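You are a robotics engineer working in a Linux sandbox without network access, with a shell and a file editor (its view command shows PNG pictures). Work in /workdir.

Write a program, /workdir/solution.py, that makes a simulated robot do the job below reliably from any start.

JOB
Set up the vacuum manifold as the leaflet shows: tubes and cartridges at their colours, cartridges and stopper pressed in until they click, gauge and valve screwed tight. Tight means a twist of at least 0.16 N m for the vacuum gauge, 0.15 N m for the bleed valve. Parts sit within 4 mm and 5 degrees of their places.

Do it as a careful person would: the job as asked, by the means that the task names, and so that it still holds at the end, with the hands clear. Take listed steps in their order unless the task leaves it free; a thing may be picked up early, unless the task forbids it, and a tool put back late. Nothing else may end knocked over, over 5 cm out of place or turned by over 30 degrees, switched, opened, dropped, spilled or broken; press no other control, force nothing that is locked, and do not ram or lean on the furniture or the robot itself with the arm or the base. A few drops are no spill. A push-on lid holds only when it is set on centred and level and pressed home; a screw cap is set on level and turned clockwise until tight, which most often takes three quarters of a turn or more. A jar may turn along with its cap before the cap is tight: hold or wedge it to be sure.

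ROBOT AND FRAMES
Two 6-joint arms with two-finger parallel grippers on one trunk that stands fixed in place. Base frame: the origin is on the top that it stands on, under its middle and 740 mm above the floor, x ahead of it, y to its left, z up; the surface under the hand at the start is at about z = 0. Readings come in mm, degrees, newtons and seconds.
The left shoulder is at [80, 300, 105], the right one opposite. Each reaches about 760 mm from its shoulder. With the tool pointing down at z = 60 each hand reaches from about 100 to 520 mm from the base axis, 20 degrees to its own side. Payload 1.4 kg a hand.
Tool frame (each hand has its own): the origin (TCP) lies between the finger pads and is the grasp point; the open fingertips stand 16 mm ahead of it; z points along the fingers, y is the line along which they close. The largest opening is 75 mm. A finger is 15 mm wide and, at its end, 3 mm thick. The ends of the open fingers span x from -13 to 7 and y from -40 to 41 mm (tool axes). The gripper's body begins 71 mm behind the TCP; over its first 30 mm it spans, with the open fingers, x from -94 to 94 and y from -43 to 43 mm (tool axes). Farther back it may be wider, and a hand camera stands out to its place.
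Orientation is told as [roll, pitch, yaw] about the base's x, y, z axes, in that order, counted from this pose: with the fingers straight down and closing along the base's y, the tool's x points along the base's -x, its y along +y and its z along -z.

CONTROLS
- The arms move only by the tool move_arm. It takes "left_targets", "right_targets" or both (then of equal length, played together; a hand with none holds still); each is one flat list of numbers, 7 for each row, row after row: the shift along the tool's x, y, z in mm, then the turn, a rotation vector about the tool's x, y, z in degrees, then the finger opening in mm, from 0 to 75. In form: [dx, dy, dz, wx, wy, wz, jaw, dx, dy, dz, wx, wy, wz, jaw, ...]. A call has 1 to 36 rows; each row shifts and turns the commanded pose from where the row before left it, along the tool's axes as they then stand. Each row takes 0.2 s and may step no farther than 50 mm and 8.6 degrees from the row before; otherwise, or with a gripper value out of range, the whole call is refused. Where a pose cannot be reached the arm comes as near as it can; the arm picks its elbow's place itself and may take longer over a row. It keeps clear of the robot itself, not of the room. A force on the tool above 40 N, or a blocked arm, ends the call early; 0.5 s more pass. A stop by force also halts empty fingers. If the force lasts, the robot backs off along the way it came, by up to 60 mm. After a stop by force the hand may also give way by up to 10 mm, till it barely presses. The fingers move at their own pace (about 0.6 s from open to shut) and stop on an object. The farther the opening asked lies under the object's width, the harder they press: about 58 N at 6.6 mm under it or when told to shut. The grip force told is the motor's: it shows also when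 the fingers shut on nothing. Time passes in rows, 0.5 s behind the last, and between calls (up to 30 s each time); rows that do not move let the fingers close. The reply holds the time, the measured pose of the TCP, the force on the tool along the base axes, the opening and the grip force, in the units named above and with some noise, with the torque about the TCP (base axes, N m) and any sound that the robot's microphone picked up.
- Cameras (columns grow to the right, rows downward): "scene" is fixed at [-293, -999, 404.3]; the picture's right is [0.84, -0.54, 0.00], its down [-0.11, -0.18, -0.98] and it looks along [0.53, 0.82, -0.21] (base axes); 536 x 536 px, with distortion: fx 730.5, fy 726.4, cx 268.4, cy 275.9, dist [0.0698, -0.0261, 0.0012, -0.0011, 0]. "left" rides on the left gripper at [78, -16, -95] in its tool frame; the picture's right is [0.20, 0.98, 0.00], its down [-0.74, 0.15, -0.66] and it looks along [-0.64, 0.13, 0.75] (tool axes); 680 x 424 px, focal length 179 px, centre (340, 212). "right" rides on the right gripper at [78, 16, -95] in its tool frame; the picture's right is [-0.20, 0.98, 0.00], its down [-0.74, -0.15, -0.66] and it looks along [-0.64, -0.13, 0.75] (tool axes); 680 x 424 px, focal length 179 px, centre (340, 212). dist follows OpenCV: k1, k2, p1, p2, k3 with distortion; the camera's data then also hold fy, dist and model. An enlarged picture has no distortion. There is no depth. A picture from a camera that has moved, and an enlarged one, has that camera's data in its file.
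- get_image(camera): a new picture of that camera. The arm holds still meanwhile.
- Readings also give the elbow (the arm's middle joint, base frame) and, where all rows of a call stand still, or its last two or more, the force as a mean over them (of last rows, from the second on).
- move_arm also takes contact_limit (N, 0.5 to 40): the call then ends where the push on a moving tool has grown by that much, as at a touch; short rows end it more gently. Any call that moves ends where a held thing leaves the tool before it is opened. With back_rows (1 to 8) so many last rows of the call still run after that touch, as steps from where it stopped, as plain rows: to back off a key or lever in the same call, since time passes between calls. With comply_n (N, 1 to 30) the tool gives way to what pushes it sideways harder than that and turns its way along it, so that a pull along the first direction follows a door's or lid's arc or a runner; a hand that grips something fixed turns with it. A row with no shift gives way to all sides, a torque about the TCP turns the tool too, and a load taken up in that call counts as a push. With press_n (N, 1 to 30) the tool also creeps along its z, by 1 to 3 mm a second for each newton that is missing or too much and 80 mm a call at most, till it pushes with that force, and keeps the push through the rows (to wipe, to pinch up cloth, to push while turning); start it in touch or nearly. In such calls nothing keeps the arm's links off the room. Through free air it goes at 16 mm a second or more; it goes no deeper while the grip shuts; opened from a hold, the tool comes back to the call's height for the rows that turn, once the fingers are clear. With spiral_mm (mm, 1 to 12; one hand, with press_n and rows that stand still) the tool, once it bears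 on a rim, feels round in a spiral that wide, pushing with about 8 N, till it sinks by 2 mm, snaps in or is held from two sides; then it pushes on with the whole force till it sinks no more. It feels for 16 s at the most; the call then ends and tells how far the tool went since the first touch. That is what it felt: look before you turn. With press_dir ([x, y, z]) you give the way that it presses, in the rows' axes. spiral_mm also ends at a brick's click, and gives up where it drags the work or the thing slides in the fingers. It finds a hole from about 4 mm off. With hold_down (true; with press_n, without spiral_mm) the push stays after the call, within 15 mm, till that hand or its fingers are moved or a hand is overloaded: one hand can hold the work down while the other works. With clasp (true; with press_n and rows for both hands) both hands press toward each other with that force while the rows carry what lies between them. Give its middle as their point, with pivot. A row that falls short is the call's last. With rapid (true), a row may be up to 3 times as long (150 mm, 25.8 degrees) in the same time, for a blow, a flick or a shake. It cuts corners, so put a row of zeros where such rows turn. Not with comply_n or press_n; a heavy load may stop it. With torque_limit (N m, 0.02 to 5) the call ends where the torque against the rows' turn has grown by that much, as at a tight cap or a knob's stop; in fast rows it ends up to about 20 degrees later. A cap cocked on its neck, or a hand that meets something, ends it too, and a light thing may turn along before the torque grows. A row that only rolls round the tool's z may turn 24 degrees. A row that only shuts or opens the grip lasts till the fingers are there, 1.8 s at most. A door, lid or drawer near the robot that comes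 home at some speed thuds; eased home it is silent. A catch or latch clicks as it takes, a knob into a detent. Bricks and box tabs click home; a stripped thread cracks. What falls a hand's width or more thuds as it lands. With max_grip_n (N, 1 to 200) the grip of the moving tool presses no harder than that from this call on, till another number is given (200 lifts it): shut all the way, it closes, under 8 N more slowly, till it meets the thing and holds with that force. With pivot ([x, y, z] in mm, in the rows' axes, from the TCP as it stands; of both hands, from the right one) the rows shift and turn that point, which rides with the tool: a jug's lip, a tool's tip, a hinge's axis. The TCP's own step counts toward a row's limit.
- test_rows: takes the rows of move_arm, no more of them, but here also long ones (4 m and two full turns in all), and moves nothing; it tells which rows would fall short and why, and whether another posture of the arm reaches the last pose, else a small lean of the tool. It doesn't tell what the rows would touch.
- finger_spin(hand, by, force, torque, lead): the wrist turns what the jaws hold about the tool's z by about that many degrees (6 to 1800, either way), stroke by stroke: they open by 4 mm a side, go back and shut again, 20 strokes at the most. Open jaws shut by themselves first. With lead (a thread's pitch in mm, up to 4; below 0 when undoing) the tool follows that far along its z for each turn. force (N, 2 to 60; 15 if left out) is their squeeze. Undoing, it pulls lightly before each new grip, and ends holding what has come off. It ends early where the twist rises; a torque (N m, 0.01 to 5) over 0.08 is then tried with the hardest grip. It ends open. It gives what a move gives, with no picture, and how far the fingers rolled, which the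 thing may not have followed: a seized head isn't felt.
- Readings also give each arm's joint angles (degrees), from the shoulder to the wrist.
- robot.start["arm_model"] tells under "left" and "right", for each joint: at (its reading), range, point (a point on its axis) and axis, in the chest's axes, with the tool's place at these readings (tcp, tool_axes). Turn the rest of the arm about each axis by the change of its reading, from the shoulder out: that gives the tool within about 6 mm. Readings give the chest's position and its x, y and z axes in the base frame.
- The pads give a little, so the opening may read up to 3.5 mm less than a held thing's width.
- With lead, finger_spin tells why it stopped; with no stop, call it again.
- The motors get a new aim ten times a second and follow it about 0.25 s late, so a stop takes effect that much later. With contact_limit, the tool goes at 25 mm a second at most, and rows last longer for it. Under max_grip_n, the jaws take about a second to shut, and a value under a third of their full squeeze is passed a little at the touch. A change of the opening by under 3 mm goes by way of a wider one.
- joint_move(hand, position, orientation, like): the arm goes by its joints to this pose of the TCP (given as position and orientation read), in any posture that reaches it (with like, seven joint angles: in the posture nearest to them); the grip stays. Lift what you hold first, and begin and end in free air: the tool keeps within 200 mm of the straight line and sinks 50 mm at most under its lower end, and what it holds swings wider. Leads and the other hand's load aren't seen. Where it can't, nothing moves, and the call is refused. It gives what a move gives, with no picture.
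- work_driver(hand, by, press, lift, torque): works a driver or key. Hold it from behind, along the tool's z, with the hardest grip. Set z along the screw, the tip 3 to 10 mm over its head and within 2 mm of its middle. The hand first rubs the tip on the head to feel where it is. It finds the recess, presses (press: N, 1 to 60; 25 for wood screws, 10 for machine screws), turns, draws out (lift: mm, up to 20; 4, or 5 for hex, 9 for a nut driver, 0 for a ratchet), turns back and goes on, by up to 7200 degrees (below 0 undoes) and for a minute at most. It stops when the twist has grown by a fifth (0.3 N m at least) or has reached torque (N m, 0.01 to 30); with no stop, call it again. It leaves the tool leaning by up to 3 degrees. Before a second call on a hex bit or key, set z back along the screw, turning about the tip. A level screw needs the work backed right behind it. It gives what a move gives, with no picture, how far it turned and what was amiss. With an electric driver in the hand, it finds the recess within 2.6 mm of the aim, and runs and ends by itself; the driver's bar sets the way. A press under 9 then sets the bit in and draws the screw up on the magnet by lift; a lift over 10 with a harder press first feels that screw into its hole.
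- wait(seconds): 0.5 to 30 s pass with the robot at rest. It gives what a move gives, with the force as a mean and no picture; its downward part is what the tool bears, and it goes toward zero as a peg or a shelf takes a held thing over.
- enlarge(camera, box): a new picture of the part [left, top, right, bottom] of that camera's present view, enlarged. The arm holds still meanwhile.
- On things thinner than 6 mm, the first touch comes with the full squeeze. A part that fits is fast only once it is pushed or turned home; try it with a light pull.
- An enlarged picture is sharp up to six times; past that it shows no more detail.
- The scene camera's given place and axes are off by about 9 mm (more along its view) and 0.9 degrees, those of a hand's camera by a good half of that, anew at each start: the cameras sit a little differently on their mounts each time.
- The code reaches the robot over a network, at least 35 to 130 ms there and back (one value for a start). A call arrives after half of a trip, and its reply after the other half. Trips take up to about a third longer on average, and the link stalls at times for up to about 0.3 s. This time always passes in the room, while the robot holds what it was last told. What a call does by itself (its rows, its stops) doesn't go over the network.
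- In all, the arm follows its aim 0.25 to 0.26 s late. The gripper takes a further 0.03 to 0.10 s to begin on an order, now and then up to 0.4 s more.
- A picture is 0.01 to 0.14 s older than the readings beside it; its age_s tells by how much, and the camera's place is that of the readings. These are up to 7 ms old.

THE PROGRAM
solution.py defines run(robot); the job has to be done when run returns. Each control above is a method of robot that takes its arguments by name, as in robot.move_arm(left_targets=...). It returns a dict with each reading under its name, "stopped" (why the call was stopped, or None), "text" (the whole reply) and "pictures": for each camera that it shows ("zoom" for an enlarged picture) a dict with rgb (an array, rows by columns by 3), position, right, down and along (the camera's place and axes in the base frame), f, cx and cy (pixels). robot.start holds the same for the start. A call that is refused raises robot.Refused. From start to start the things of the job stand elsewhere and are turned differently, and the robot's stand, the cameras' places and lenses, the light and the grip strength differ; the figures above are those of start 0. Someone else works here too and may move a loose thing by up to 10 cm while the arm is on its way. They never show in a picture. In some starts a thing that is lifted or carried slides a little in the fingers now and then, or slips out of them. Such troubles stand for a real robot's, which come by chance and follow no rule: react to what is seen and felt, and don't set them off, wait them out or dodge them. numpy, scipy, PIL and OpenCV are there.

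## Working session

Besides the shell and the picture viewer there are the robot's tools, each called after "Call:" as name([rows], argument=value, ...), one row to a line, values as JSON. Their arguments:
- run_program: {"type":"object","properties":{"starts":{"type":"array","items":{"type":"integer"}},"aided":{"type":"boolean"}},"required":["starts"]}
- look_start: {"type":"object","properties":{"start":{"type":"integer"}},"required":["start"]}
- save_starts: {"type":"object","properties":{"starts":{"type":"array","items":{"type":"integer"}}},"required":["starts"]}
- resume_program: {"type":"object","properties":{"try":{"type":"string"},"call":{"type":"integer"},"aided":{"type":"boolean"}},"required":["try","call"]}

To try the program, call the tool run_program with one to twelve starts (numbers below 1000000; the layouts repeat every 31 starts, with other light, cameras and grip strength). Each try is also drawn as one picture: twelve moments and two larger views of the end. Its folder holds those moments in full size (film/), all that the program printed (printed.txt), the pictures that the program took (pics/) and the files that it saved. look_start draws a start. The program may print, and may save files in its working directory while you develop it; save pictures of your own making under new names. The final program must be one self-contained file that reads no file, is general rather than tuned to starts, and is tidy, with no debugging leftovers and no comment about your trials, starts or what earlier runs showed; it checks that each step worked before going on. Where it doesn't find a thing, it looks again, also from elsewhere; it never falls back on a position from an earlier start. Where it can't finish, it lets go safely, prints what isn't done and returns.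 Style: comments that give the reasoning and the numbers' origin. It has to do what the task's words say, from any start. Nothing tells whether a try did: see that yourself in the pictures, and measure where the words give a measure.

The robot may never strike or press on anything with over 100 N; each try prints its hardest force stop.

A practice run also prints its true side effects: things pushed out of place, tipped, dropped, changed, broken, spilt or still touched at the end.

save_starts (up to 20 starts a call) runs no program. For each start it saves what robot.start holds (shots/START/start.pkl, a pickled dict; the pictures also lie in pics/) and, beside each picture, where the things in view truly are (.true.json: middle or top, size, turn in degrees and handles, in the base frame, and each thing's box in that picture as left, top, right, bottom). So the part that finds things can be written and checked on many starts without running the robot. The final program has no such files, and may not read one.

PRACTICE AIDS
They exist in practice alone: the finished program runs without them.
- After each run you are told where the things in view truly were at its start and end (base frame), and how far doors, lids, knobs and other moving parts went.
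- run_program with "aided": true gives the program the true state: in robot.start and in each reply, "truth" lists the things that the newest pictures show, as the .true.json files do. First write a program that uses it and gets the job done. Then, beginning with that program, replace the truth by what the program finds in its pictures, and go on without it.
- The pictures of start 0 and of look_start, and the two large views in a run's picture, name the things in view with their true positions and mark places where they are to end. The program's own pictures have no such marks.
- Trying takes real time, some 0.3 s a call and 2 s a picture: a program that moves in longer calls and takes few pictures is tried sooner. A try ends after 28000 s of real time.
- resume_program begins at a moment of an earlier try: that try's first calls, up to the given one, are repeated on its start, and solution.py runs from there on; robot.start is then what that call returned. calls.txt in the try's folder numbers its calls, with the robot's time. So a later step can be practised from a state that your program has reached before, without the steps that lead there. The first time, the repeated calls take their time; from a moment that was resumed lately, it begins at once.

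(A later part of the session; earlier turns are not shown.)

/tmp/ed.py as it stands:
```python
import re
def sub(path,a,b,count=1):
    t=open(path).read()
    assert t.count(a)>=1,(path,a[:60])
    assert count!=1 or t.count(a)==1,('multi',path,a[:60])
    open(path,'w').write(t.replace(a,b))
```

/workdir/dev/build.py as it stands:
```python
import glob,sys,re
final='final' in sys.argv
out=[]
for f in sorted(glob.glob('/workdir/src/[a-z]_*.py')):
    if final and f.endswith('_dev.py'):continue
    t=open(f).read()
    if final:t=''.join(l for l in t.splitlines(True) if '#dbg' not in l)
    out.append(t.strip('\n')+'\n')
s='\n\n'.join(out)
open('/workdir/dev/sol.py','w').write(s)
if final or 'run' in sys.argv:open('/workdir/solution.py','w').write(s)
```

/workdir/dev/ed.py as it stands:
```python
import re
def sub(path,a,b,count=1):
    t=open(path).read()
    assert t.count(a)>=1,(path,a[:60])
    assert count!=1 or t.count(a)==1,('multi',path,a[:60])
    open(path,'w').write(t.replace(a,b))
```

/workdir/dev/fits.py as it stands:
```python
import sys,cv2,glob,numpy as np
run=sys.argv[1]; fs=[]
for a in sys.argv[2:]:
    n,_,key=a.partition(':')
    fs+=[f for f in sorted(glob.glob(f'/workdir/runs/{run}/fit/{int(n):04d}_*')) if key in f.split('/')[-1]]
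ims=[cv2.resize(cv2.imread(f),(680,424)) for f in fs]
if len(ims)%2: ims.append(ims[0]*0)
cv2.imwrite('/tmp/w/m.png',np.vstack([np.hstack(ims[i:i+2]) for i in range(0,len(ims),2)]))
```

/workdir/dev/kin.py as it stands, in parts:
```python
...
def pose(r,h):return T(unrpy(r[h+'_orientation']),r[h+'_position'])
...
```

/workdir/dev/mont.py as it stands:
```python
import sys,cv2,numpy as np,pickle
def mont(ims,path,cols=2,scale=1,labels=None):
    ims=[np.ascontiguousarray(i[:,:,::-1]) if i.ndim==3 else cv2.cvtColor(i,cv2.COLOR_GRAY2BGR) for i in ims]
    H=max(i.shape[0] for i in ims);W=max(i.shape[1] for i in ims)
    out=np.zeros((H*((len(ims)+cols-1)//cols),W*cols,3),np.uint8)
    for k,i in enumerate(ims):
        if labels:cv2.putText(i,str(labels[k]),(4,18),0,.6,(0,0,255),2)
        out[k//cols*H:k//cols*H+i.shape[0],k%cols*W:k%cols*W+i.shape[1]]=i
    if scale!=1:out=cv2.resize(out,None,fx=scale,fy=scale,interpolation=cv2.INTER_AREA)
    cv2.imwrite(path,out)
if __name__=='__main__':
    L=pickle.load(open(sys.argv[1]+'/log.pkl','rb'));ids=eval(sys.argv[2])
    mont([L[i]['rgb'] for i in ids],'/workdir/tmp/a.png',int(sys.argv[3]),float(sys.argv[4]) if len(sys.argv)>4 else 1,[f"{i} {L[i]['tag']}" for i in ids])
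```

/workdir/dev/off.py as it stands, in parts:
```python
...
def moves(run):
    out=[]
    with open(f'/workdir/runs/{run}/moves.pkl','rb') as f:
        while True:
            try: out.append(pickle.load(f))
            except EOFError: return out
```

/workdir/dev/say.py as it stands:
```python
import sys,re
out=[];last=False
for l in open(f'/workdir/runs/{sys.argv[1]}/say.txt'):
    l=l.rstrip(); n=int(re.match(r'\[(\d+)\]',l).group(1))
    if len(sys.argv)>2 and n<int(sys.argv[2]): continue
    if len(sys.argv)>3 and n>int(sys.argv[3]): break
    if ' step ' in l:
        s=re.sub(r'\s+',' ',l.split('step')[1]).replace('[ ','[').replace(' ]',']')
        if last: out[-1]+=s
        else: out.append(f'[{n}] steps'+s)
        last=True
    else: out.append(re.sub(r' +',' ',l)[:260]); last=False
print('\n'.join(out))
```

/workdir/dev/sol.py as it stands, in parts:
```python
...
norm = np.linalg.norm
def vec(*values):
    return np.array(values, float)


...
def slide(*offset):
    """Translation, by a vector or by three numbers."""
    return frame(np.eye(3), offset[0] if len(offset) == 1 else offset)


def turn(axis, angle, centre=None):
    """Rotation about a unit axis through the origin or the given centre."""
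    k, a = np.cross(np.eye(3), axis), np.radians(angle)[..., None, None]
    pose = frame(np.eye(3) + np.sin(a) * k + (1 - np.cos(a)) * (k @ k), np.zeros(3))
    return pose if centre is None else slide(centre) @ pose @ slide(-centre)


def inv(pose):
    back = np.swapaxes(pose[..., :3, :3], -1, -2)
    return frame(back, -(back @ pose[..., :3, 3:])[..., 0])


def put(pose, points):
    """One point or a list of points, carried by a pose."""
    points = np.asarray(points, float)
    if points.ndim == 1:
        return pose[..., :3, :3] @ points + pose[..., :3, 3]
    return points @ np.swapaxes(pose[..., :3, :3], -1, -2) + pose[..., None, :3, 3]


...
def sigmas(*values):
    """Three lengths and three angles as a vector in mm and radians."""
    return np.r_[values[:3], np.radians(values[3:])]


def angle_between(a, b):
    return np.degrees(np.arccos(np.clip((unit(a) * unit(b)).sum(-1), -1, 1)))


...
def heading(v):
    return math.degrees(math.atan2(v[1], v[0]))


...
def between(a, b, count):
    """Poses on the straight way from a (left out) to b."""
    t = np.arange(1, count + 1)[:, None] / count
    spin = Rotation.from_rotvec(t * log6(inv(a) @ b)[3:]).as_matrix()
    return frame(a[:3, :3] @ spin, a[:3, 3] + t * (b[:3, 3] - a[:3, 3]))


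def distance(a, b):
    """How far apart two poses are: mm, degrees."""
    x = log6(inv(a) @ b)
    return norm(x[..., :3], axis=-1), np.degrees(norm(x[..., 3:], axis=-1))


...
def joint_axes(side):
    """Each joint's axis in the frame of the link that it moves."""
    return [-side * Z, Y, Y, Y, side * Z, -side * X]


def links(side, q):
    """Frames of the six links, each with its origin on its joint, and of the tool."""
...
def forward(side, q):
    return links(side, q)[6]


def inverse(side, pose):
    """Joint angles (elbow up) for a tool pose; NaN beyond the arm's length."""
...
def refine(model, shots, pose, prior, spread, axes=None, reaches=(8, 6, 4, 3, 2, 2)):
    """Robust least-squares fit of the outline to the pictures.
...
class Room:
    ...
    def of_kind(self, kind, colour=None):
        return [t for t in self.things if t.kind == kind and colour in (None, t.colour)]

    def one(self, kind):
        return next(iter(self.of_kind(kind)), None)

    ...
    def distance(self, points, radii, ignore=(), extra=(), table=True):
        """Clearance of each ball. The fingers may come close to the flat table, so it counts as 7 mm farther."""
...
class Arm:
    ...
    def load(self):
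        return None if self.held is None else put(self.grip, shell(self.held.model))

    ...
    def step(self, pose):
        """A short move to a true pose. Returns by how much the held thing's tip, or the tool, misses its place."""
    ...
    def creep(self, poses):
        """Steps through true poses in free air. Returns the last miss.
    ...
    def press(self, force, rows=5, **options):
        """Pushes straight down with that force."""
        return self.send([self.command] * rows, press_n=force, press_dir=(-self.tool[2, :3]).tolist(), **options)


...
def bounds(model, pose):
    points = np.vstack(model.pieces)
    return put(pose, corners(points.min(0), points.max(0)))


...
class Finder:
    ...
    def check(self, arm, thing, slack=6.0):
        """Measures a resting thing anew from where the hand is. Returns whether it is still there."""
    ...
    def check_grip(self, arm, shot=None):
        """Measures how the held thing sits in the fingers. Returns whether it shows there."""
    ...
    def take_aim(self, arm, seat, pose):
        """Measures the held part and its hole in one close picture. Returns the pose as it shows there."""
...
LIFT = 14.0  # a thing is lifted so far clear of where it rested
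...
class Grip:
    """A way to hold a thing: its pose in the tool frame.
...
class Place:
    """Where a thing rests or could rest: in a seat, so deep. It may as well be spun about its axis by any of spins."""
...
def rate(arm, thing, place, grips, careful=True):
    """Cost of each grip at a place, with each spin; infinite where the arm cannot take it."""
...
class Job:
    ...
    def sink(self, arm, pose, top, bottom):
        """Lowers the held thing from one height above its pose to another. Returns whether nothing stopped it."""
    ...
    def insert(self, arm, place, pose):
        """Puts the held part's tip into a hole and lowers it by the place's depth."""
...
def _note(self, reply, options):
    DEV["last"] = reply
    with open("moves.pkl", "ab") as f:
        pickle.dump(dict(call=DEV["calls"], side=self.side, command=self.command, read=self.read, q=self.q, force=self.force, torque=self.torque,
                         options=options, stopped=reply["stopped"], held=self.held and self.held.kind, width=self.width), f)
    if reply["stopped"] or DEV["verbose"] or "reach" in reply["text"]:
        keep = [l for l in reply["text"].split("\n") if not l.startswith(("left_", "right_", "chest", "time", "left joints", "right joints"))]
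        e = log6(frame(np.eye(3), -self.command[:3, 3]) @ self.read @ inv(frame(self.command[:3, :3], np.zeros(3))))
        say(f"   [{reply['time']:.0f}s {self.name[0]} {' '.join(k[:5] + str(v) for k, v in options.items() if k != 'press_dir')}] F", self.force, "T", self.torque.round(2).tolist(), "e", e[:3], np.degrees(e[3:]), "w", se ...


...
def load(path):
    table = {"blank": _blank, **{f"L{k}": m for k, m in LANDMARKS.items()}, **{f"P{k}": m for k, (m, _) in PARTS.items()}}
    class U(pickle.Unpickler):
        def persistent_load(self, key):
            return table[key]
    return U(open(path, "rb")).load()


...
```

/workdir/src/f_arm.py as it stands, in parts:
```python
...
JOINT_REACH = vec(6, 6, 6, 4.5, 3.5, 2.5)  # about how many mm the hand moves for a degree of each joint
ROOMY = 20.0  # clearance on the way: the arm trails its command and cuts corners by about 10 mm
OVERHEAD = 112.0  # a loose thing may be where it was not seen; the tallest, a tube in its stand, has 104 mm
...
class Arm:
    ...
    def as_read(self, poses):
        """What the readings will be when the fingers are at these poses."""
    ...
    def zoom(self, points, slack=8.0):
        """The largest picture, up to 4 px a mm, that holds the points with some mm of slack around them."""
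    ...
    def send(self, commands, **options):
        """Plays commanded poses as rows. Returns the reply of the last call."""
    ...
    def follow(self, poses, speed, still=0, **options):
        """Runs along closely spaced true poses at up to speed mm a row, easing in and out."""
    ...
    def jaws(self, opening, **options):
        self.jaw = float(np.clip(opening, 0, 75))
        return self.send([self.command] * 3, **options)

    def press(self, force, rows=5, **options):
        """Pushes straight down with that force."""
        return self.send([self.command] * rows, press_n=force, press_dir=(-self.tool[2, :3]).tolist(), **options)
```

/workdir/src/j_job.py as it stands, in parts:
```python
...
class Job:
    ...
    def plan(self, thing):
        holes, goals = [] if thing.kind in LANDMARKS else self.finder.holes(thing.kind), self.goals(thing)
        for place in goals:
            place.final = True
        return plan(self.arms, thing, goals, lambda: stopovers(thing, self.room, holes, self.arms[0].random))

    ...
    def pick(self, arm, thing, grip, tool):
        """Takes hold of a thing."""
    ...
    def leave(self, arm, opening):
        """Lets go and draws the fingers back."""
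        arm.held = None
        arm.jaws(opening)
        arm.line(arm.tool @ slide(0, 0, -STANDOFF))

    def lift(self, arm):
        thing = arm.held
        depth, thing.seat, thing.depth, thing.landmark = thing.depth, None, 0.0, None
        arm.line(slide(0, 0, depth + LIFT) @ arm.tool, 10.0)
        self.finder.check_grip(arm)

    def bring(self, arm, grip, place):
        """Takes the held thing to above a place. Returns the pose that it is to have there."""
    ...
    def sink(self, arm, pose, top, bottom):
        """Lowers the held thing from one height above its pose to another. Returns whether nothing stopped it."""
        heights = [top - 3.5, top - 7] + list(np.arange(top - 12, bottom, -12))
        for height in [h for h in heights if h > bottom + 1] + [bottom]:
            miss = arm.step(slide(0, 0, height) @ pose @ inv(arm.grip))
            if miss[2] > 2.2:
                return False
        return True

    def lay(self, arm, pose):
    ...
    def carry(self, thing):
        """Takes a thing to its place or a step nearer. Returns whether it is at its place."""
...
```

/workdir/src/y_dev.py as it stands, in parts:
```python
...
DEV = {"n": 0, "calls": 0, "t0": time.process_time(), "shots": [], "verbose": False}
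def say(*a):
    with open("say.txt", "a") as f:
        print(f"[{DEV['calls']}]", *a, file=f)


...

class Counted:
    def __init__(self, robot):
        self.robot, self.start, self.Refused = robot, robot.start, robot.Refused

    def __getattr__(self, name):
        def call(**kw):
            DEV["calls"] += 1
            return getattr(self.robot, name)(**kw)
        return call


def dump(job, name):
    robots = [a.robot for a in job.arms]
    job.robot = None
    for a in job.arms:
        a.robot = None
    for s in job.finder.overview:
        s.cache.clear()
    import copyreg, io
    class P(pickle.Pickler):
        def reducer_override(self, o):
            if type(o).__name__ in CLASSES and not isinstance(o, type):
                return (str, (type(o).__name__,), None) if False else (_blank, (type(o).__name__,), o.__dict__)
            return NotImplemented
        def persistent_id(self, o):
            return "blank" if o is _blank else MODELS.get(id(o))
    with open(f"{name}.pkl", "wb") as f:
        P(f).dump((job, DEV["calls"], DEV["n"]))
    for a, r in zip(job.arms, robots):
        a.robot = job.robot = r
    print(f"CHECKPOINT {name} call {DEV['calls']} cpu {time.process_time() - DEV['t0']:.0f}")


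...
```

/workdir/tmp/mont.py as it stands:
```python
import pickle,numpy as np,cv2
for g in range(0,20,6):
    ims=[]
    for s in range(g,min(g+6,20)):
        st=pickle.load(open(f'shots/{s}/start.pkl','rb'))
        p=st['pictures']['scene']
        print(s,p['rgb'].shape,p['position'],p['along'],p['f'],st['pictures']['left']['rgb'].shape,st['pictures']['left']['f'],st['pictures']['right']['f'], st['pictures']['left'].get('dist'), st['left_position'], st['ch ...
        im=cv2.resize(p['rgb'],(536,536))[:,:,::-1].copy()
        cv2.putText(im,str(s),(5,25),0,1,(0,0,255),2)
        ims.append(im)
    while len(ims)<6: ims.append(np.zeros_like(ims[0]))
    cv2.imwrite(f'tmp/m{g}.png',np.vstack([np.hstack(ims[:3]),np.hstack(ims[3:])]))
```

View /workdir/start0/pics/000_scene.png

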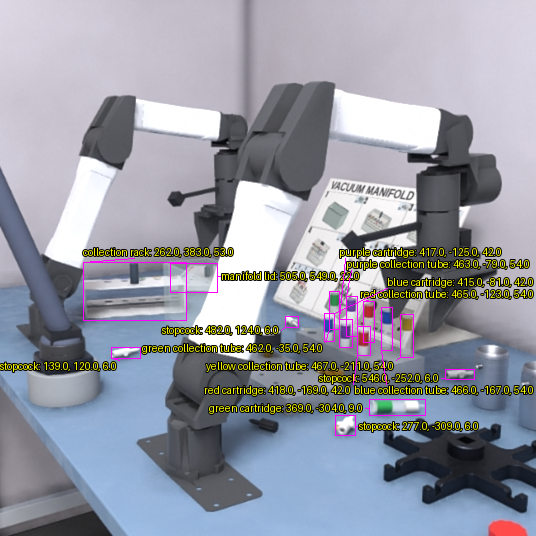

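```bash
cd /workdir; mkdir -p /tmp/w; cat runs/017_start15/printed.txt | tail -5; python3 - <<'E'
import sys; sys.path.insert(0,'/workdir/dev')
from off import *
for r in ('017_start9','017_start15','017_start0'):
    job=load(f'runs/{r}/found.pkl')[0]
    print(r)
    for t in job.room.things:
        if t.seat is None or t.kind in('gauge','valve'): print('  ',t.name,t.pose[:3,3].round(),t.pose[:3,2].round(1),round(heading(t.pose[:3,0])),t.seat and t.seat.name)
E
python3 dev/dry.py 017_start9
```

```text
CHECKPOINT found call 154 cpu 31
TROUBLE no grip takes the lid to its place
CHECKPOINT end call 338 cpu 47
017_start9
   stand [481. -67.   0.] [0. 0. 1.] -94 None
   block [288. -70.   1.] [0. 0. 1.] -90 None
   lid [489. 545.  -0.] [0. 0. 1.] -167 None
   rack [222. 519.  -0.] [0. 0. 1.] -90 None
   tank [337. 209.  -0.] [0. 0. 1.] -90 None
   valve [ 312. -117.   15.] [ 0. -0.  1.] -90 block
   stopcock [474. 106.   7.] [-0.7  0.7  0. ] -136 None
   stopcock [454. 160.   5.] [0.7 0.7 0. ] 131 None
   stopcock [207.  12.   6.] [-0.9  0.5  0. ] -123 None
   green cartridge [ 355. -210.    6.] [ 0.6 -0.8  0. ] -55 None
   stopper [  75. -129.    8.] [ 0.7  0.7 -0. ] -140 None
   stopcock [195. 347.   7.] [ 1.  -0.1 -0. ] 83 None
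   yellow cartridge [432.  63.   6.] [-0.1 -1.   0.1] -90 None
   purple cartridge [345. -77.   7.] [0. 1. 0.] 86 None
   stopcock [ 133. -210.    6.] [-0.5  0.9 -0. ] -147 None
   gauge [152. -24.  52.] [ 0.  0. -1.] 180 None
017_start15
   block [227. 279.   1.] [0. 0. 1.] -91 None
   lid [389. 908.  -1.] [0. 0. 1.] -17 None
   rack [106. 644.  -1.] [0. 0. 1.] -42 None
   stand [375. 280.   1.] [0. 0. 1.] -91 None
   tank [279. 558.   0.] [0. 0. 1.] -91 None
   gauge [251. 325.  12.] [0. 0. 1.] -91 block
   valve [250. 235.  13.] [-0.  0.  1.] -91 block
   stopcock [222. 121.   7.] [-0.3 -1.   0. ] -17 None
   red cartridge [308. 259.   7.] [ 0.1 -1.   0. ] -88 None
   stopcock [557. 248.   5.] [ 0.2  1.  -0. ] 168 None
   green cartridge [357. 123.   7.] [-1.  -0.3  0. ] -161 None
   stopcock [155. 401.   7.] [ 0.9  0.3 -0. ] 110 None
   stopcock [145. 286.   7.] [-0.3  1.  -0. ] -158 None
   yellow cartridge [295. 342.   7.] [0.5 0.9 0. ] 60 None
   stopper [193. 188.   7.] [ 0.3 -1.  -0. ] 108 None
   blue cartridge [283. 316.   7.] [0. 1. 0.] 87 None
   stopcock [ 22. 450.   6.] [-0.7  0.7 -0. ] -132 None
017_start0
   stand [ 449. -118.    1.] [0. 0. 1.] -87 None
   block [ 286. -117.    1.] [0. 0. 1.] -89 None
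   lid [503. 555.  -1.] [0. 0. 1.] -127 None
   rack [263. 386.  -1.] [0. 0. 1.] 165 None
   tank [332. 164.   0.] [0. 0. 1.] -89 None
   yellow cartridge [526.  27.   5.] [-0.9  0.3  0.1] 164 None
   stopcock [483. 107.   5.] [ 0.2  1.  -0. ] 169 None
   stopcock [170. 123.   6.] [-1.  -0.1  0. ] -85 None
   stopcock [ 312. -293.    7.] [-0.8 -0.6  0. ] -57 None
   stopcock [ 203. -144.    7.] [-1.  0. -0.] -89 None
   green cartridge [ 419. -315.    6.] [-0.9  0.4  0.1] 157 None
   stopcock [ 584. -252.    5.] [-1.   0.3  0. ] -111 None
   stopper [ 352. -486.    7.] [-1.  -0.2 -0. ] 13 None
/workdir/runs/017_start9 [np.float64(-75.0), np.float64(-75.0)]
0.2s 7.9 lid left 15.0 [489. 545.  -0.] -> [118. 587.   0.]
FAIL gauge [151.6 -24.4  51.6] [0.0, 0.0, -1.0]
       ('left', 180, 140, 24, [10.0, 14.0, 15.0], 2.6)
       ('left', 180, 320, 11, [10.0, 40.0, 24.0], 2.6)
       ('right', 180, 320, 26, [10.0, 29.0, 24.0], 2.6)
6.5s None gauge left 22.5 [152. -24.  52.] -> [362. 285. 128.]
FAIL stopcock [474.2 106.    6.7] [-0.7, 0.71, 0.0]
       ('right', 127, 155, 19, [-12.0, 2.0, -4.0], -5.3)
       ('right', 138, 155, 10, [-13.0, -3.0, -12.0], -5.3)
       ('left', -60, 16, 45, [-15.0, -12.0, -13.0], -2.8)
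1.7s None stopcock left 22.5 [474. 106.   7.] -> [319. 294. 113.]
FAIL stopcock [453.6 159.8   4.9] [0.72, 0.69, 0.01]
       ('left', 127, 188, 27, [3.0, 1.0, 3.0], -2.1)
       ('left', 115, 180, 32, [-3.0, -2.0, -3.0], 0.4)
       ('left', 138, 196, 21, [3.0, -3.0, 5.0], -4.4)
1.3s None stopcock left 22.5 [454. 160.   5.] -> [319. 260. 113.]
FAIL stopcock [194.6 347.3   6.8] [0.99, -0.15, -0.0]
       ('left', 115, 172, 24, [-1.0, -1.0, -1.0], -0.5)
       ('left', 115, 164, 28, [4.0, 14.0, 3.0], -2.8)
       ('left', 127, 164, 21, [-2.0, 6.0, -2.0], -2.8)
1.3s None stopcock left -42 [195. 347.   7.] -> [319. 226. 113.]
0.5s 7.7 stopcock right 83 [ 133. -210.    6.] -> [318. 192. 113.]
0.6s 8.1 green cartridge right 115 [ 355. -210.    6.] -> [141.  -4.   7.]
FAIL yellow cartridge [432.4  62.6   5.6] [-0.06, -1.0, 0.06]
       ('right', -42, 16, 51, [-3.0, 4.0, -3.0], -2.7)
       ('right', -50, 16, 59, [-3.0, 5.0, -3.0], -2.6)
       ('right', -60, 16, 56, [-3.0, 7.0, -3.0], -2.6)
0.8s None yellow cartridge left 62 [432.  63.   6.] -> [319. 260. 154.]
FAIL purple cartridge [345.  -77.3   7.2] [0.04, 1.0, 0.03]
       ('left', -80, 8, 6, [-5.0, 18.0, -5.0], -0.3)
       ('right', 83, 188, 1, [-5.0, 19.0, -5.0], -0.3)
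       ('right', -80, 16, -8, [-5.0, 20.0, -5.0], -2.1)
0.8s None purple cartridge left 62 [345. -77.   7.] -> [318. 158. 154.]
```

```bash
cd /workdir; python3 - <<'E'
import sys; sys.path.insert(0,'dev')
from ed import sub
sub('src/y_dev.py','''            DEV["calls"] += 1
            return getattr(self.robot, name)(**kw)
''','''            DEV["calls"] += 1
            t = time.time()
            try:
                return getattr(self.robot, name)(**kw)
            finally:
                w = WALL.setdefault(name, [0, 0.0, 0])
                w[0] += 1; w[1] += time.time() - t; w[2] += len(kw.get("left_targets", kw.get("right_targets", []))) // 7
''')
sub('src/y_dev.py','class Counted:','WALL = {}\n\n\nclass Counted:')
sub('src/y_dev.py','''cpu {time.process_time() - DEV['t0']:.0f}")''','''cpu {time.process_time() - DEV['t0']:.0f}", {k: (v[0], round(v[1]), v[2]) for k, v in WALL.items()} if name == "end" else "")''')
sub('src/j_job.py','''        heights = [top - 3.5, top - 7] + list(np.arange(top - 12, bottom, -12))
        for height in [h for h in heights if h > bottom + 1] + [bottom]:
            miss = arm.step(slide(0, 0, height) @ pose @ inv(arm.grip))
            if miss[2] > 2.2:
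                return False
        return True
''','''        heights = [top - 4, top - 9] + list(np.arange(top - 16, bottom, -16))
        for height in [h for h in heights if h > bottom + 1] + [bottom]:
            miss = arm.step(slide(0, 0, height) @ pose @ inv(arm.grip))
            if miss[2] > 4.5:
                return False
        return True
''')
E
cat > src/z_dev.py <<'E'
def resume(robot, path):
    job, DEV["calls"], DEV["n"] = load(path)
    job.robot = Counted(robot)
    for a in job.arms:
        a.robot = job.robot
    return job


def go(job, thing):
    for _ in range(3):
        if job.carry(thing) is not False:
            return


def trial(job, thing, force):
    for _ in range(3):
        _, arm, grip, tool, place = job.plan(thing)
        if place.final:
            break
        job.carry(thing)
    job.pick(arm, thing, grip, tool)
    job.lift(arm)
    pose = job.bring(arm, grip, place)
    at = lambda h: slide(0, 0, h) @ pose @ inv(arm.grip)
    arm.creep([at(place.depth + h) for h in (11, 7)])
    pose = job.finder.take_aim(arm, place.seat, pose)
    arm.creep([at(place.depth + h) for h in (4.5, 2.5, 1)])
    DEV["verbose"] = True
    arm.press(force, spiral_mm=3)
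    say("   pressed", put(inv(place.seat.pose), thing.pose[:3, 3]), angle_between(thing.pose[:3, 2], Z))
    job.finder.check_grip(arm)
    DEV["verbose"] = False
    return arm, grip, place, pose


def finish(job, thing, arm, grip, place, pose):
    job.leave(arm, grip.opening)
    thing.seat, thing.depth, thing.done, thing.pose = place.seat, place.depth, True, pose
    say("   seen", job.finder.check(arm, thing), put(inv(place.seat.pose), thing.pose[:3, 3]))


def run(robot):
    job = resume(robot, "/workdir/runs/017_start9/found.pkl")
    room = job.room
    try:
        go(job, room.one("lid"))
        dump(job, "lid")
        t = min(room.of_kind("stopcock"), key=lambda t: norm(t.pose[:2, 3] - (207, 12)))
        finish(job, t, *trial(job, t, 25))
        dump(job, "stopcock")
        t = room.one("stopper")
        finish(job, t, *trial(job, t, 25))
        dump(job, "stopper")
        t = room.one("valve")
        arm, grip, place, pose = trial(job, t, 6)
        DEV.update(arm=arm)
        dump(job, "valve")
    except Trouble as e:
        print("TROUBLE", e)
    finally:
        dump(job, "end")
E
python3 dev/build.py run
```

```text
(no output)
```

Call:
resume_program(try="017_start9", call=139)

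```text
start 9: the program ran to its end; ended at 348 s after 70 calls; force stops 0; side effects: none; picture: runs/018_start9/film.png
truly, at the start (base frame, mm): collection rack middle [210.0, 521.0, 53.0], turned -90.0 degrees; manifold lid middle [478.0, 547.0, 22.0], turned -167.0 degrees; red collection tube middle [494.0, -68.0, 54.0], turned -94.0 degrees; stopcock middle [209.0, 344.0, 6.0], turned 81.0 degrees; yellow collection tube middle [488.0, -156.0, 54.0], turned -94.0 degrees; stopcock middle [461.0, 176.0, 6.0], turned 134.0 degrees; green collection tube middle [501.0, 19.0, 54.0], turned -94.0 degrees; stopcock middle [111.0, -189.0, 6.0], turned -151.0 degrees; blue collection tube middle [491.0, -112.0, 54.0], turned -94.0 degrees; stopcock middle [176.0, 24.0, 6.0], turned -121.0 degrees; purple collection tube middle [497.0, -25.0, 54.0], turned -94.0 degrees; stopcock middle [448.0, 123.0, 6.0], turned -135.0 degrees; red cartridge middle [443.0, -109.0, 42.0], turned 86.0 degrees; yellow cartridge middle [420.0, 23.0, 9.0], turned -3.0 degrees; green cartridge middle [366.0, -239.0, 9.0], turned 39.0 degrees; blue cartridge middle [450.0, -21.0, 42.0], turned 86.0 degrees
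truly, at the end (base frame, mm): collection rack middle [210.0, 521.0, 53.0], turned -90.0 degrees; manifold lid middle [326.0, 209.0, 138.0], turned -90.0 degrees; red collection tube middle [494.0, -68.0, 54.0], turned -94.0 degrees; stopcock middle [209.0, 344.0, 6.0], turned 81.0 degrees; yellow collection tube middle [488.0, -156.0, 54.0], turned -94.0 degrees; stopcock middle [461.0, 176.0, 6.0], turned 134.0 degrees; green collection tube middle [501.0, 19.0, 54.0], turned -94.0 degrees; stopcock middle [111.0, -189.0, 6.0], turned -151.0 degrees; blue collection tube middle [491.0, -112.0, 54.0], turned -94.0 degrees; stopcock middle [307.0, 158.0, 140.0], turned 21.0 degrees; purple collection tube middle [497.0, -25.0, 54.0], turned -94.0 degrees; stopcock middle [448.0, 123.0, 6.0], turned -135.0 degrees; red cartridge middle [443.0, -109.0, 42.0], turned 86.0 degrees; yellow cartridge middle [420.0, 23.0, 9.0], turned -3.0 degrees; green cartridge middle [366.0, -239.0, 9.0], turned 39.0 degrees; blue cartridge middle [450.0, -21.0, 42.0], turned 86.0 degrees
CHECKPOINT lid call 182 cpu 3 
CHECKPOINT stopcock call 207 cpu 5 
TROUBLE the stopper is not where it was
CHECKPOINT end call 209 cpu 6 {'move_arm': (53, 142, 235), 'enlarge': (17, 21, 0)}
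```

```bash
cd /workdir; python3 dev/say.py 018_start9
```

```text
[139] plan lid 7.9 hops 2 left slant 15.0 w 13
[140] command off [ 2.9 -1.5 0.3]
[142] fit 93 lid g1.00 n357 p0.00 [489.4 546.4 -1.3]
[142] residual 2.9
[143] steps [-0.7 1.9 0.7] [-0.5 0.4 1.1] [0.2 0.4 -0.6] [0.3 0.2 -0.6] [-0. -0.8 1.1]
[148] closed 13.8 of 13 grip 59.5
[150] fit 94 held lid g0.99 n299 p0.00 [489. 543.7 8.1]
[150] grip changed [-0.6 0. -0.8] [0.3 0.1 0.3] tip [ 0.4 -0. 0.8] sd [0.09, 0.06, 0.14]
[151] command off [1.1 0.7 3.3]
[152] fit 95 held lid g1.00 n299 p0.00 [415.5 471.3 10.5]
[152] grip changed [0. 0. 0.] [ 0. 0.1 -0. ] tip [-0. -0.1 -0.1] sd [0.08, 0.06, 0.13]
[153] steps [0.1 -0.4 -0.4] [0.4 0.3 1.6] [-0.5 0.1 0.4] [0.3 -0.2 1.3]
[159] fit 96 lid g0.99 n346 p0.00 [417.4 471.2 -0.5]
[159] residual 1.7
[159] seen True [ 0.3 -0.7 -0.3]
[159] plan lid 1.6 hops 1 left slant 22.5 w 50.6
[160] command off [-1.9 0.8 -3.4]
[161] fit 97 lid g0.89 n524 p0.00 [415.7 471.5 -0.8]
[161] residual 1.5
[162] steps [-0.5 -0.1 0.4] [-0.1 0.3 -0.5] [-0.6 0.5 0.2] [1.2 -0.9 0.7] [0.4 -0.1 -0.6]
[167] closed 51.7 of 50.6 grip 60.0
[169] fit 98 held lid g0.89 n511 p0.00 [414.4 469.9 8.1]
[169] grip changed [ 0.2 0.1 -0.6] [-0.2 0.1 0.2] tip [-0.4 0.4 0.5] sd [0.1, 0.07, 0.07]
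[170] command off [ 4.2 -0.5 2.3]
[171] fit 99 held lid g0.89 n511 p0.00 [334. 209.2 130.3]
[171] grip changed [ 0. -0.1 0. ] [ 0. 0. -0.] tip [-0. -0.1 -0. ] sd [0.1, 0.07, 0.07]
[172] steps [-3.3 2.5 0.1] [-0.9 1.1 0.4] [-0.5 -0.5 -0.2] [0.3 0.1 -0.3] [4.8 -3.3 1.6] [4.6 -3.3 2.9] [3.3 -2.6 1.7] [-0.4 0.6 2.7]
[182] fit 100 lid g0.87 n522 p0.00 [336.6 210.1 114.8]
[182] residual 1.9
[182] seen True [-0.8 0.3 0.5]
[182] plan stopcock 2.1 hops 1 left slant -50 w 22
[183] command off [-2.7 1.6 -0.1]
[184] fit 101 stopcock g0.88 n166 p0.93 [206.6 13.1 5.4]
[184] moved by [-0.1 1.5 -0.4] tilt 0.4
[185] steps [0.4 -0.1 -0.4] [0.9 0. 0.4] [0.2 0.5 -0.7] [0.5 0.2 0.8] [-0.2 -0.1 0.3]
[190] closed 21.2 of 22 grip 60.1
[192] fit 102 held stopcock g0.80 n118 p0.00 [207.6 11.6 19.6]
[192] grip changed [-1.3 0. -0.3] [-0. -0.1 -0.2] tip [ 0.8 -0.4 1.1] sd [0.15, 0.19, 0.63]
[194] fit 103 held stopcock g0.81 n118 p0.00 [319.2 158.6 148.6]
[194] grip changed [-0. 0.1 0.6] [0.1 0.3 0.1] tip [ 0.6 0.2 -0.4] sd [0.15, 0.19, 0.62]
[195] fit 104 lid g0.92 n442 p0.00 [336.3 212.5 113.7]
[195] residual 3.1
[195] seat seen True
[196] steps [0.4 -0.4 1.5] [0.4 0.8 1.4]
[198] fit 105 held stopcock g0.81 n118 p0.00 [318.2 160.5 140.6]
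[198] grip changed [0.1 0.1 0.1] [-0.1 -0.1 -0.1] tip [ 0.2 -0.1 -0. ] sd [0.14, 0.17, 0.52]
[198] fit 105 aim lid g0.97 n183 p0.00 [337. 212.1 113.6]
[198] aim changed [ 0.5 1.2 -0.7]
[199] steps [0.1 0.2 0.2] [-0.5 0.4 -1.] [0.3 -0.3 -0.8]
[202] [339s l press25 spira3] F [ 1.5 -1.8 5.7] T [0.09, -0.16, -0.03] e [ -3.4 -0.6 -22.5] [ 0.8 -6.7 -4.1] w 21.0 the left tool went since the first touch: [-3.6, -1.0, -1.0]
[202] pressed [ 50.4 -17.6 -3.5] 6.394663644856463
[203] fit 106 held stopcock g0.82 n92 p0.00 [318.6 159.5 110.8]
[203] grip changed [0.4 0.4 0.3] [ 0. -2.2 -1. ] tip [-0.4 -1. 0.1] sd [0.38, 0.36, 0.76]
[206] fit 107 lid g0.96 n513 p0.00 [335.5 209.4 113.8]
[206] residual 2.9
[207] fit 108 stopcock g0.85 n136 p0.53 [316.7 159.8 112.4]
[207] moved by [-0.8 -1. -0. ] tilt 0.5
[207] seen True [ 50.8 -19.3 -1.7]
[207] plan stopper 1.7 hops 1 left slant -42 w 14.8
[208] command off [-11.3 -12.1 9. ]
[209] fit 109 stopper g0.00 n0 p0.00 [ 75.1 -128.7 8.2]
```

View /workdir/runs/018_start9/film.png

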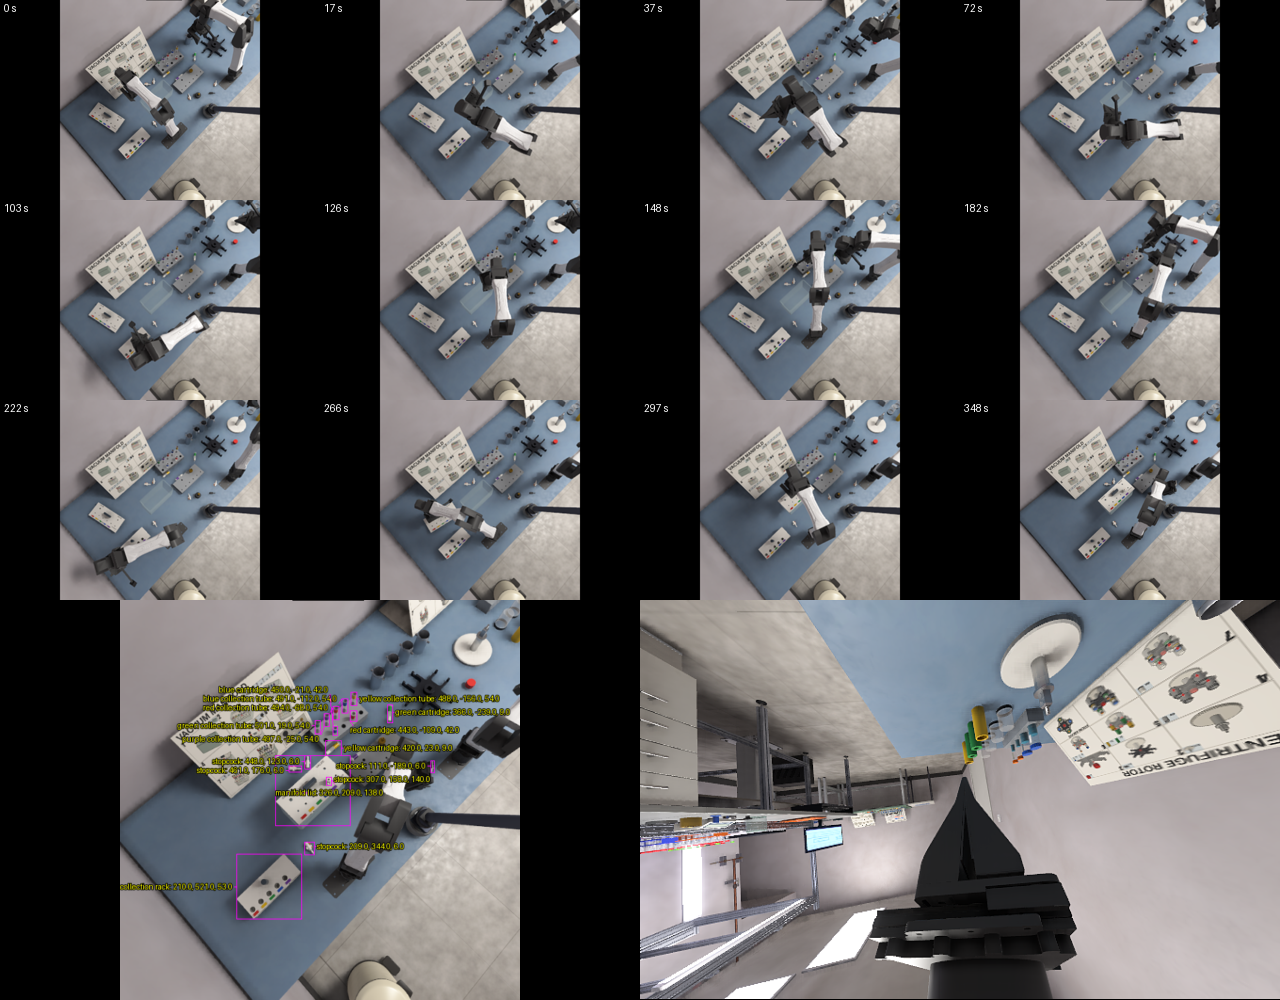

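```bash
cd /workdir; python3 - <<'E'
import sys; sys.path.insert(0,'/workdir/dev')
from off import *
for m in moves('018_start9'):
    if m['call']>=199:
        c,r=m['command'],m['read']
        print(m['call'],'cmd',c[:3,3],'read',r[:3,3],'rot',np.degrees(Rotation.from_matrix(r[:3,:3]@c[:3,:3].T).as_rotvec()),'F',m['force'],m['torque'].round(2).tolist(),m['q'],m['width'])
E
python3 dev/fits.py 018_start9 105:held 106 108 109
```

```text
199 cmd [308.7 165.2 174.2] read [309.2 165.7 176.5] rot [-0.2 -0.5  0.1] F [-0.6 -3.5  2.2] [0.04, -0.05, 0.06] [  61.3  -12.5  125.    61.   139.2 -101. ] 21.2
200 cmd [308.6 164.9 172. ] read [308.7 165.5 173.4] rot [ 0.2 -0.4 -0.1] F [0.1 0.7 2.4] [0.06, -0.04, -0.01] [  61.5  -12.   125.3   61.   139.2 -100.8] 21.2
201 cmd [309.  164.7 171.3] read [309.4 165.1 172. ] rot [ 0.1 -0.4 -0.1] F [ 0.1 -4.   0.6] [0.04, -0.03, -0.02] [  61.3  -12.1  125.7   60.2  139.1 -100.9] 21.2
202 cmd [309.  164.7 171.3] read [305.6 164.1 148.8] rot [ 0.8 -6.7 -4.1] F [ 1.5 -1.8  5.7] [0.09, -0.16, -0.03] [  63.9  -14.6  137.3   45.8  144.8 -104.7] 21.0
204 cmd [305.6 164.1 148.8] read [304.4 166.8 148.5] rot [-0.  -0.1  1. ] F [-1.4  0.4  8.5] [-0.2, 0.15, -0.03] [  63.9  -14.2  137.    47.1  145.1 -102.9] 30.9
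205 cmd [274.  157.3 173.5] read [269.5 157.1 157.6] rot [-0.3  6.1 -0.1] F [ 1.5  3.2 -0.8] [0.04, -0.07, -0.04] [ 72.2 -12.7 129.9  65.3 140.2 -89.3] 31.0
208 cmd [123.7 -73.   44. ] read [105.3 -74.9  47.4] rot [-0.7  6.1  0. ] F [-2.   3.3 -0.3] [0.03, -0.04, -0.02] [ 66.8  14.9 114.8  30.   39.1 -54.2] 24.0
```

View /tmp/w/m.png

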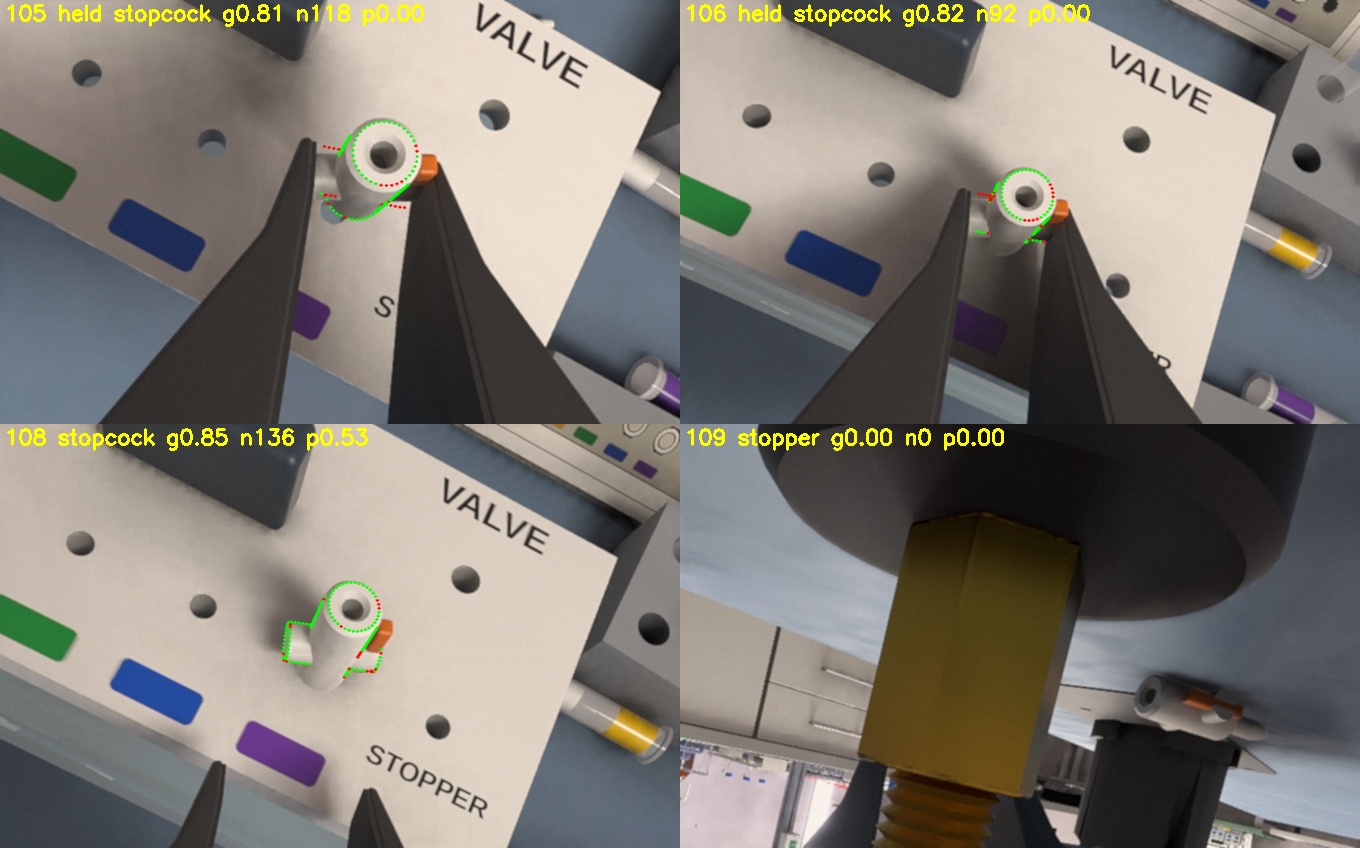

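```bash
cd /workdir; python3 - <<'E'
import sys; sys.path.insert(0,'/workdir/dev')
from off import *
import os
D=[];T=[]
for run in ('014_start10','015_start10','016_start10','017_start15','017_start9','017_start0','018_start9'):
    if not os.path.exists(f'runs/{run}/moves.pkl'): continue
    bad=False
    for m in moves(run):
        if 'press_n' in m['options'] or m['stopped']: break
        s=m['side']; qc=inverse(s,m['command']); qr=inverse(s,m['read'])
        fr=links(s,qr)
        tau=[ (fr[j][:3,:3]@a)@(np.cross((m['read'][:3,3]-fr[j][:3,3])/1000,m['force'])+m['torque']) for j,a in enumerate(joint_axes(s))]
        if m['held'] in ('rack','lid') and distance(m['command'],m['read'])[0]<6: continue
        D.append(qr-qc);T.append(tau)
D=np.radians(np.array(D));T=np.array(T); ok=np.isfinite(D).all(1); D=D[ok];T=T[ok]
np.set_printoptions(precision=3)
for j in range(6):
    A=np.c_[D[:,j],np.ones(len(D))]; k=np.linalg.lstsq(A,T[:,j],rcond=None)[0]
    print(j,k,'sd dq deg',np.degrees(D[:,j].std()).round(2),'max',np.degrees(abs(D[:,j]).max()).round(1),'sd tau',T[:,j].std().round(3),'res',(T[:,j]-A@k).std().round(3))
import matplotlib; matplotlib.use('Agg'); import matplotlib.pyplot as plt
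f,ax=plt.subplots(2,3,figsize=(13,7))
for j in range(6): ax.flat[j].plot(np.degrees(D[:,j]),T[:,j],'.',ms=3); ax.flat[j].grid()
plt.savefig('/tmp/w/k.png')
E
```

```text
0 [-0.124 -0.012] sd dq deg 4.57 max 75.5 sd tau 0.41 res 0.41
1 [-7.195 -0.08 ] sd dq deg 0.48 max 5.5 sd tau 0.535 res 0.532
2 [ 8.433 -0.058] sd dq deg 1.03 max 14.7 sd tau 1.079 res 1.068
3 [-6.69   0.041] sd dq deg 0.54 max 4.2 sd tau 0.745 res 0.743
4 [0.158 0.024] sd dq deg 2.08 max 33.6 sd tau 0.175 res 0.175
5 [ 0.952 -0.01 ] sd dq deg 1.15 max 17.0 sd tau 0.132 res 0.13Traceback (most recent call last):
  File "<stdin>", line 20, in <module>
ModuleNotFoundError: No module named 'matplotlib'
```

```bash
cd /workdir; python3 - <<'E'
import sys; sys.path.insert(0,'dev')
from ed import sub
sub('src/f_arm.py','''    def press(self, force, rows=5, **options):
        """Pushes straight down with that force."""
        return self.send([self.command] * rows, press_n=force, press_dir=(-self.tool[2, :3]).tolist(), **options)
''','''    def braced(self, poses, force):
        """Commands with which the soft joints hold the tool at true poses while the held thing pushes down."""
        reads = self.as_read(poses) @ self.bias
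        q, tip = inverse(self.side, reads), put(reads, self.grip[:3, 3])
        torques = np.stack([(np.cross(tip - f[..., :3, 3], -force * Z / 1000) * (f[..., :3, :3] @ axis)).sum(-1)
                            for f, axis in zip(links(self.side, q), joint_axes(self.side))], -1)
        return forward(self.side, q + np.degrees(torques / STIFFNESS))

    def push(self, pose, force, **options):
        """Pushes the held thing down with about that force. Returns by how much its tip misses its place."""
        aim = self.braced(pose, force)
        gap, twist = distance(self.command, aim)
        self.send(between(self.command, aim, 1 + int(max(gap / 3, twist / 1.5))), **options)
        return (self.tool @ self.grip - pose @ self.grip)[:3, 3]
''')
sub('src/f_arm.py','''ROOMY = 20.0''','''STIFFNESS = vec(80, 80, 80, 10, 10, 10)  # of the joints, N m per radian
ROOMY = 20.0''')
E
cat > src/z_dev.py <<'E'
def resume(robot, path):
    job, DEV["calls"], DEV["n"] = load(path)
    job.robot = Counted(robot)
    for a in job.arms:
        a.robot = job.robot
    return job


def go(job, thing):
    for _ in range(3):
        if job.carry(thing) is not False:
            return


def joints(arm):
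    s = arm.side; qc = inverse(s, arm.command); qr = inverse(s, arm.read); fr = links(s, qr)
    tau = [(fr[j][:3, :3] @ a) @ (np.cross((arm.read[:3, 3] - fr[j][:3, 3]) / 1000, arm.force) + arm.torque) for j, a in enumerate(joint_axes(s))]
    return "dq", (qr - qc).round(1).tolist(), "tau", np.round(tau, 2).tolist()


def arc(arm, thing, pose, seat):
    actual = Grip((0, 0, 0), 25, 0, 0); actual.pose = arm.grip; actual.opening = min(75, arm.width + 9)
    spins = np.arange(-180, 181, 10)
    ok = np.isfinite(rate(arm, thing, Place(pose, seat, -LIFT + 2, spins), [actual])[0])
    lo = hi = 18
    while lo > 0 and ok[lo - 1]: lo -= 1
    while hi < 36 and ok[hi + 1]: hi += 1
    return spins[lo], spins[hi]


def approach(job, thing):
    for _ in range(3):
        _, arm, grip, tool, place = job.plan(thing)
        if place.final:
            break
        job.carry(thing)
    job.pick(arm, thing, grip, tool)
    job.lift(arm)
    pose = job.bring(arm, grip, place)
    at = lambda h: slide(0, 0, h) @ pose @ inv(arm.grip)
    arm.creep([at(place.depth + h) for h in (11, 7)])
    pose = job.finder.take_aim(arm, place.seat, pose)
    arm.creep([at(place.depth + h) for h in (4.5, 2.5, 1)])
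    return arm, grip, place, pose


def finish(job, thing, arm, grip, place, pose):
    job.leave(arm, grip.opening)
    thing.seat, thing.depth, thing.done, thing.pose = place.seat, place.depth, True, pose
    say("   seen", job.finder.check(arm, thing), put(inv(place.seat.pose), thing.pose[:3, 3]))


def report(arm, thing, place, *a):
    say(*a, put(inv(place.seat.pose), thing.pose[:3, 3]), "tilt", angle_between(thing.pose[:3, 2], Z).round(1), "F", arm.force, "Tz", arm.torque[2], *joints(arm), arm.width,
        " | ".join(l for l in arm.heard.split("\n") if not l.startswith(("left_", "right_", "chest", "time", "left joints", "right joints"))))


def run(robot):
    job = resume(robot, "/workdir/runs/018_start9/lid.pkl")
    room = job.room
    try:
        t = min(room.of_kind("stopcock"), key=lambda t: norm(t.pose[:2, 3] - (207, 12)))
        arm, grip, place, pose = approach(job, t)
        say("sunk", job.sink(arm, pose, place.depth, 0))
        finish(job, t, arm, grip, place, pose)
        t = room.of_kind("cartridge", "blue")[0]
        t.colour = "purple"
        arm, grip, place, pose = approach(job, t)
        for h in (5, 2.5, 0):
            arm.step(slide(0, 0, h) @ pose @ inv(arm.grip))
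            report(arm, t, place, "h", h)
        for f in (3, 6, 9, 12, 16, 20, 25, 12, 0):
            arm.push(pose @ inv(arm.grip), f)
            report(arm, t, place, "f", f)
        job.finder.check_grip(arm)
        finish(job, t, arm, grip, place, pose)
        t = room.one("valve")
        arm, grip, place, pose = approach(job, t)
        for h in (2, 0, -2):
            arm.step(slide(0, 0, h) @ pose @ inv(arm.grip))
            report(arm, t, place, "h", h)
        lo, hi = arc(arm, t, pose, place.seat)
        say("arc", lo, hi)
        hi, a = min(hi, lo + 150), 0
        hi = max(hi, 0)
        for stroke in range(12):
            z = t.pose[2, 3] - pose[2, 3]
            while a > lo:
                spins = np.linspace(a, max(lo, a - 50), 11)[1:]
                a = spins[-1]
                reply = arm.send(arm.braced(slide(0, 0, z) @ pose @ turn(Z, spins) @ inv(arm.grip), 4), torque_limit=0.15, max_grip_n=20)
                report(arm, t, place, "a", a)
                if reply["stopped"]:
                    job.finder.check_grip(arm)
                    return
            z = t.pose[2, 3] - pose[2, 3]
            arm.push(slide(0, 0, z) @ pose @ turn(Z, lo) @ inv(arm.grip), 0)
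            arm.held = None
            arm.jaws(grip.opening)
            arm.follow(slide(0, 0, z) @ pose @ turn(Z, np.linspace(lo, hi, 30)) @ inv(arm.grip), 30)
            t.pose = slide(0, 0, z) @ pose
            if stroke in (0, 1, 5):
                shot = arm.zoom(bounds(t.model, t.pose), 10)
                fit = refine(t.model, [shot], t.pose, t.pose, sigmas(1, 1, 3, 3, 3, 1))
                job.finder.show("valve", t.model, shot, fit)
            arm.jaws(0, max_grip_n=20)
            arm.held, a = t, hi
    except Trouble as e:
        print("TROUBLE", e)
    finally:
        dump(job, "end")
E
python3 dev/build.py run
```

```text
(no output)
```

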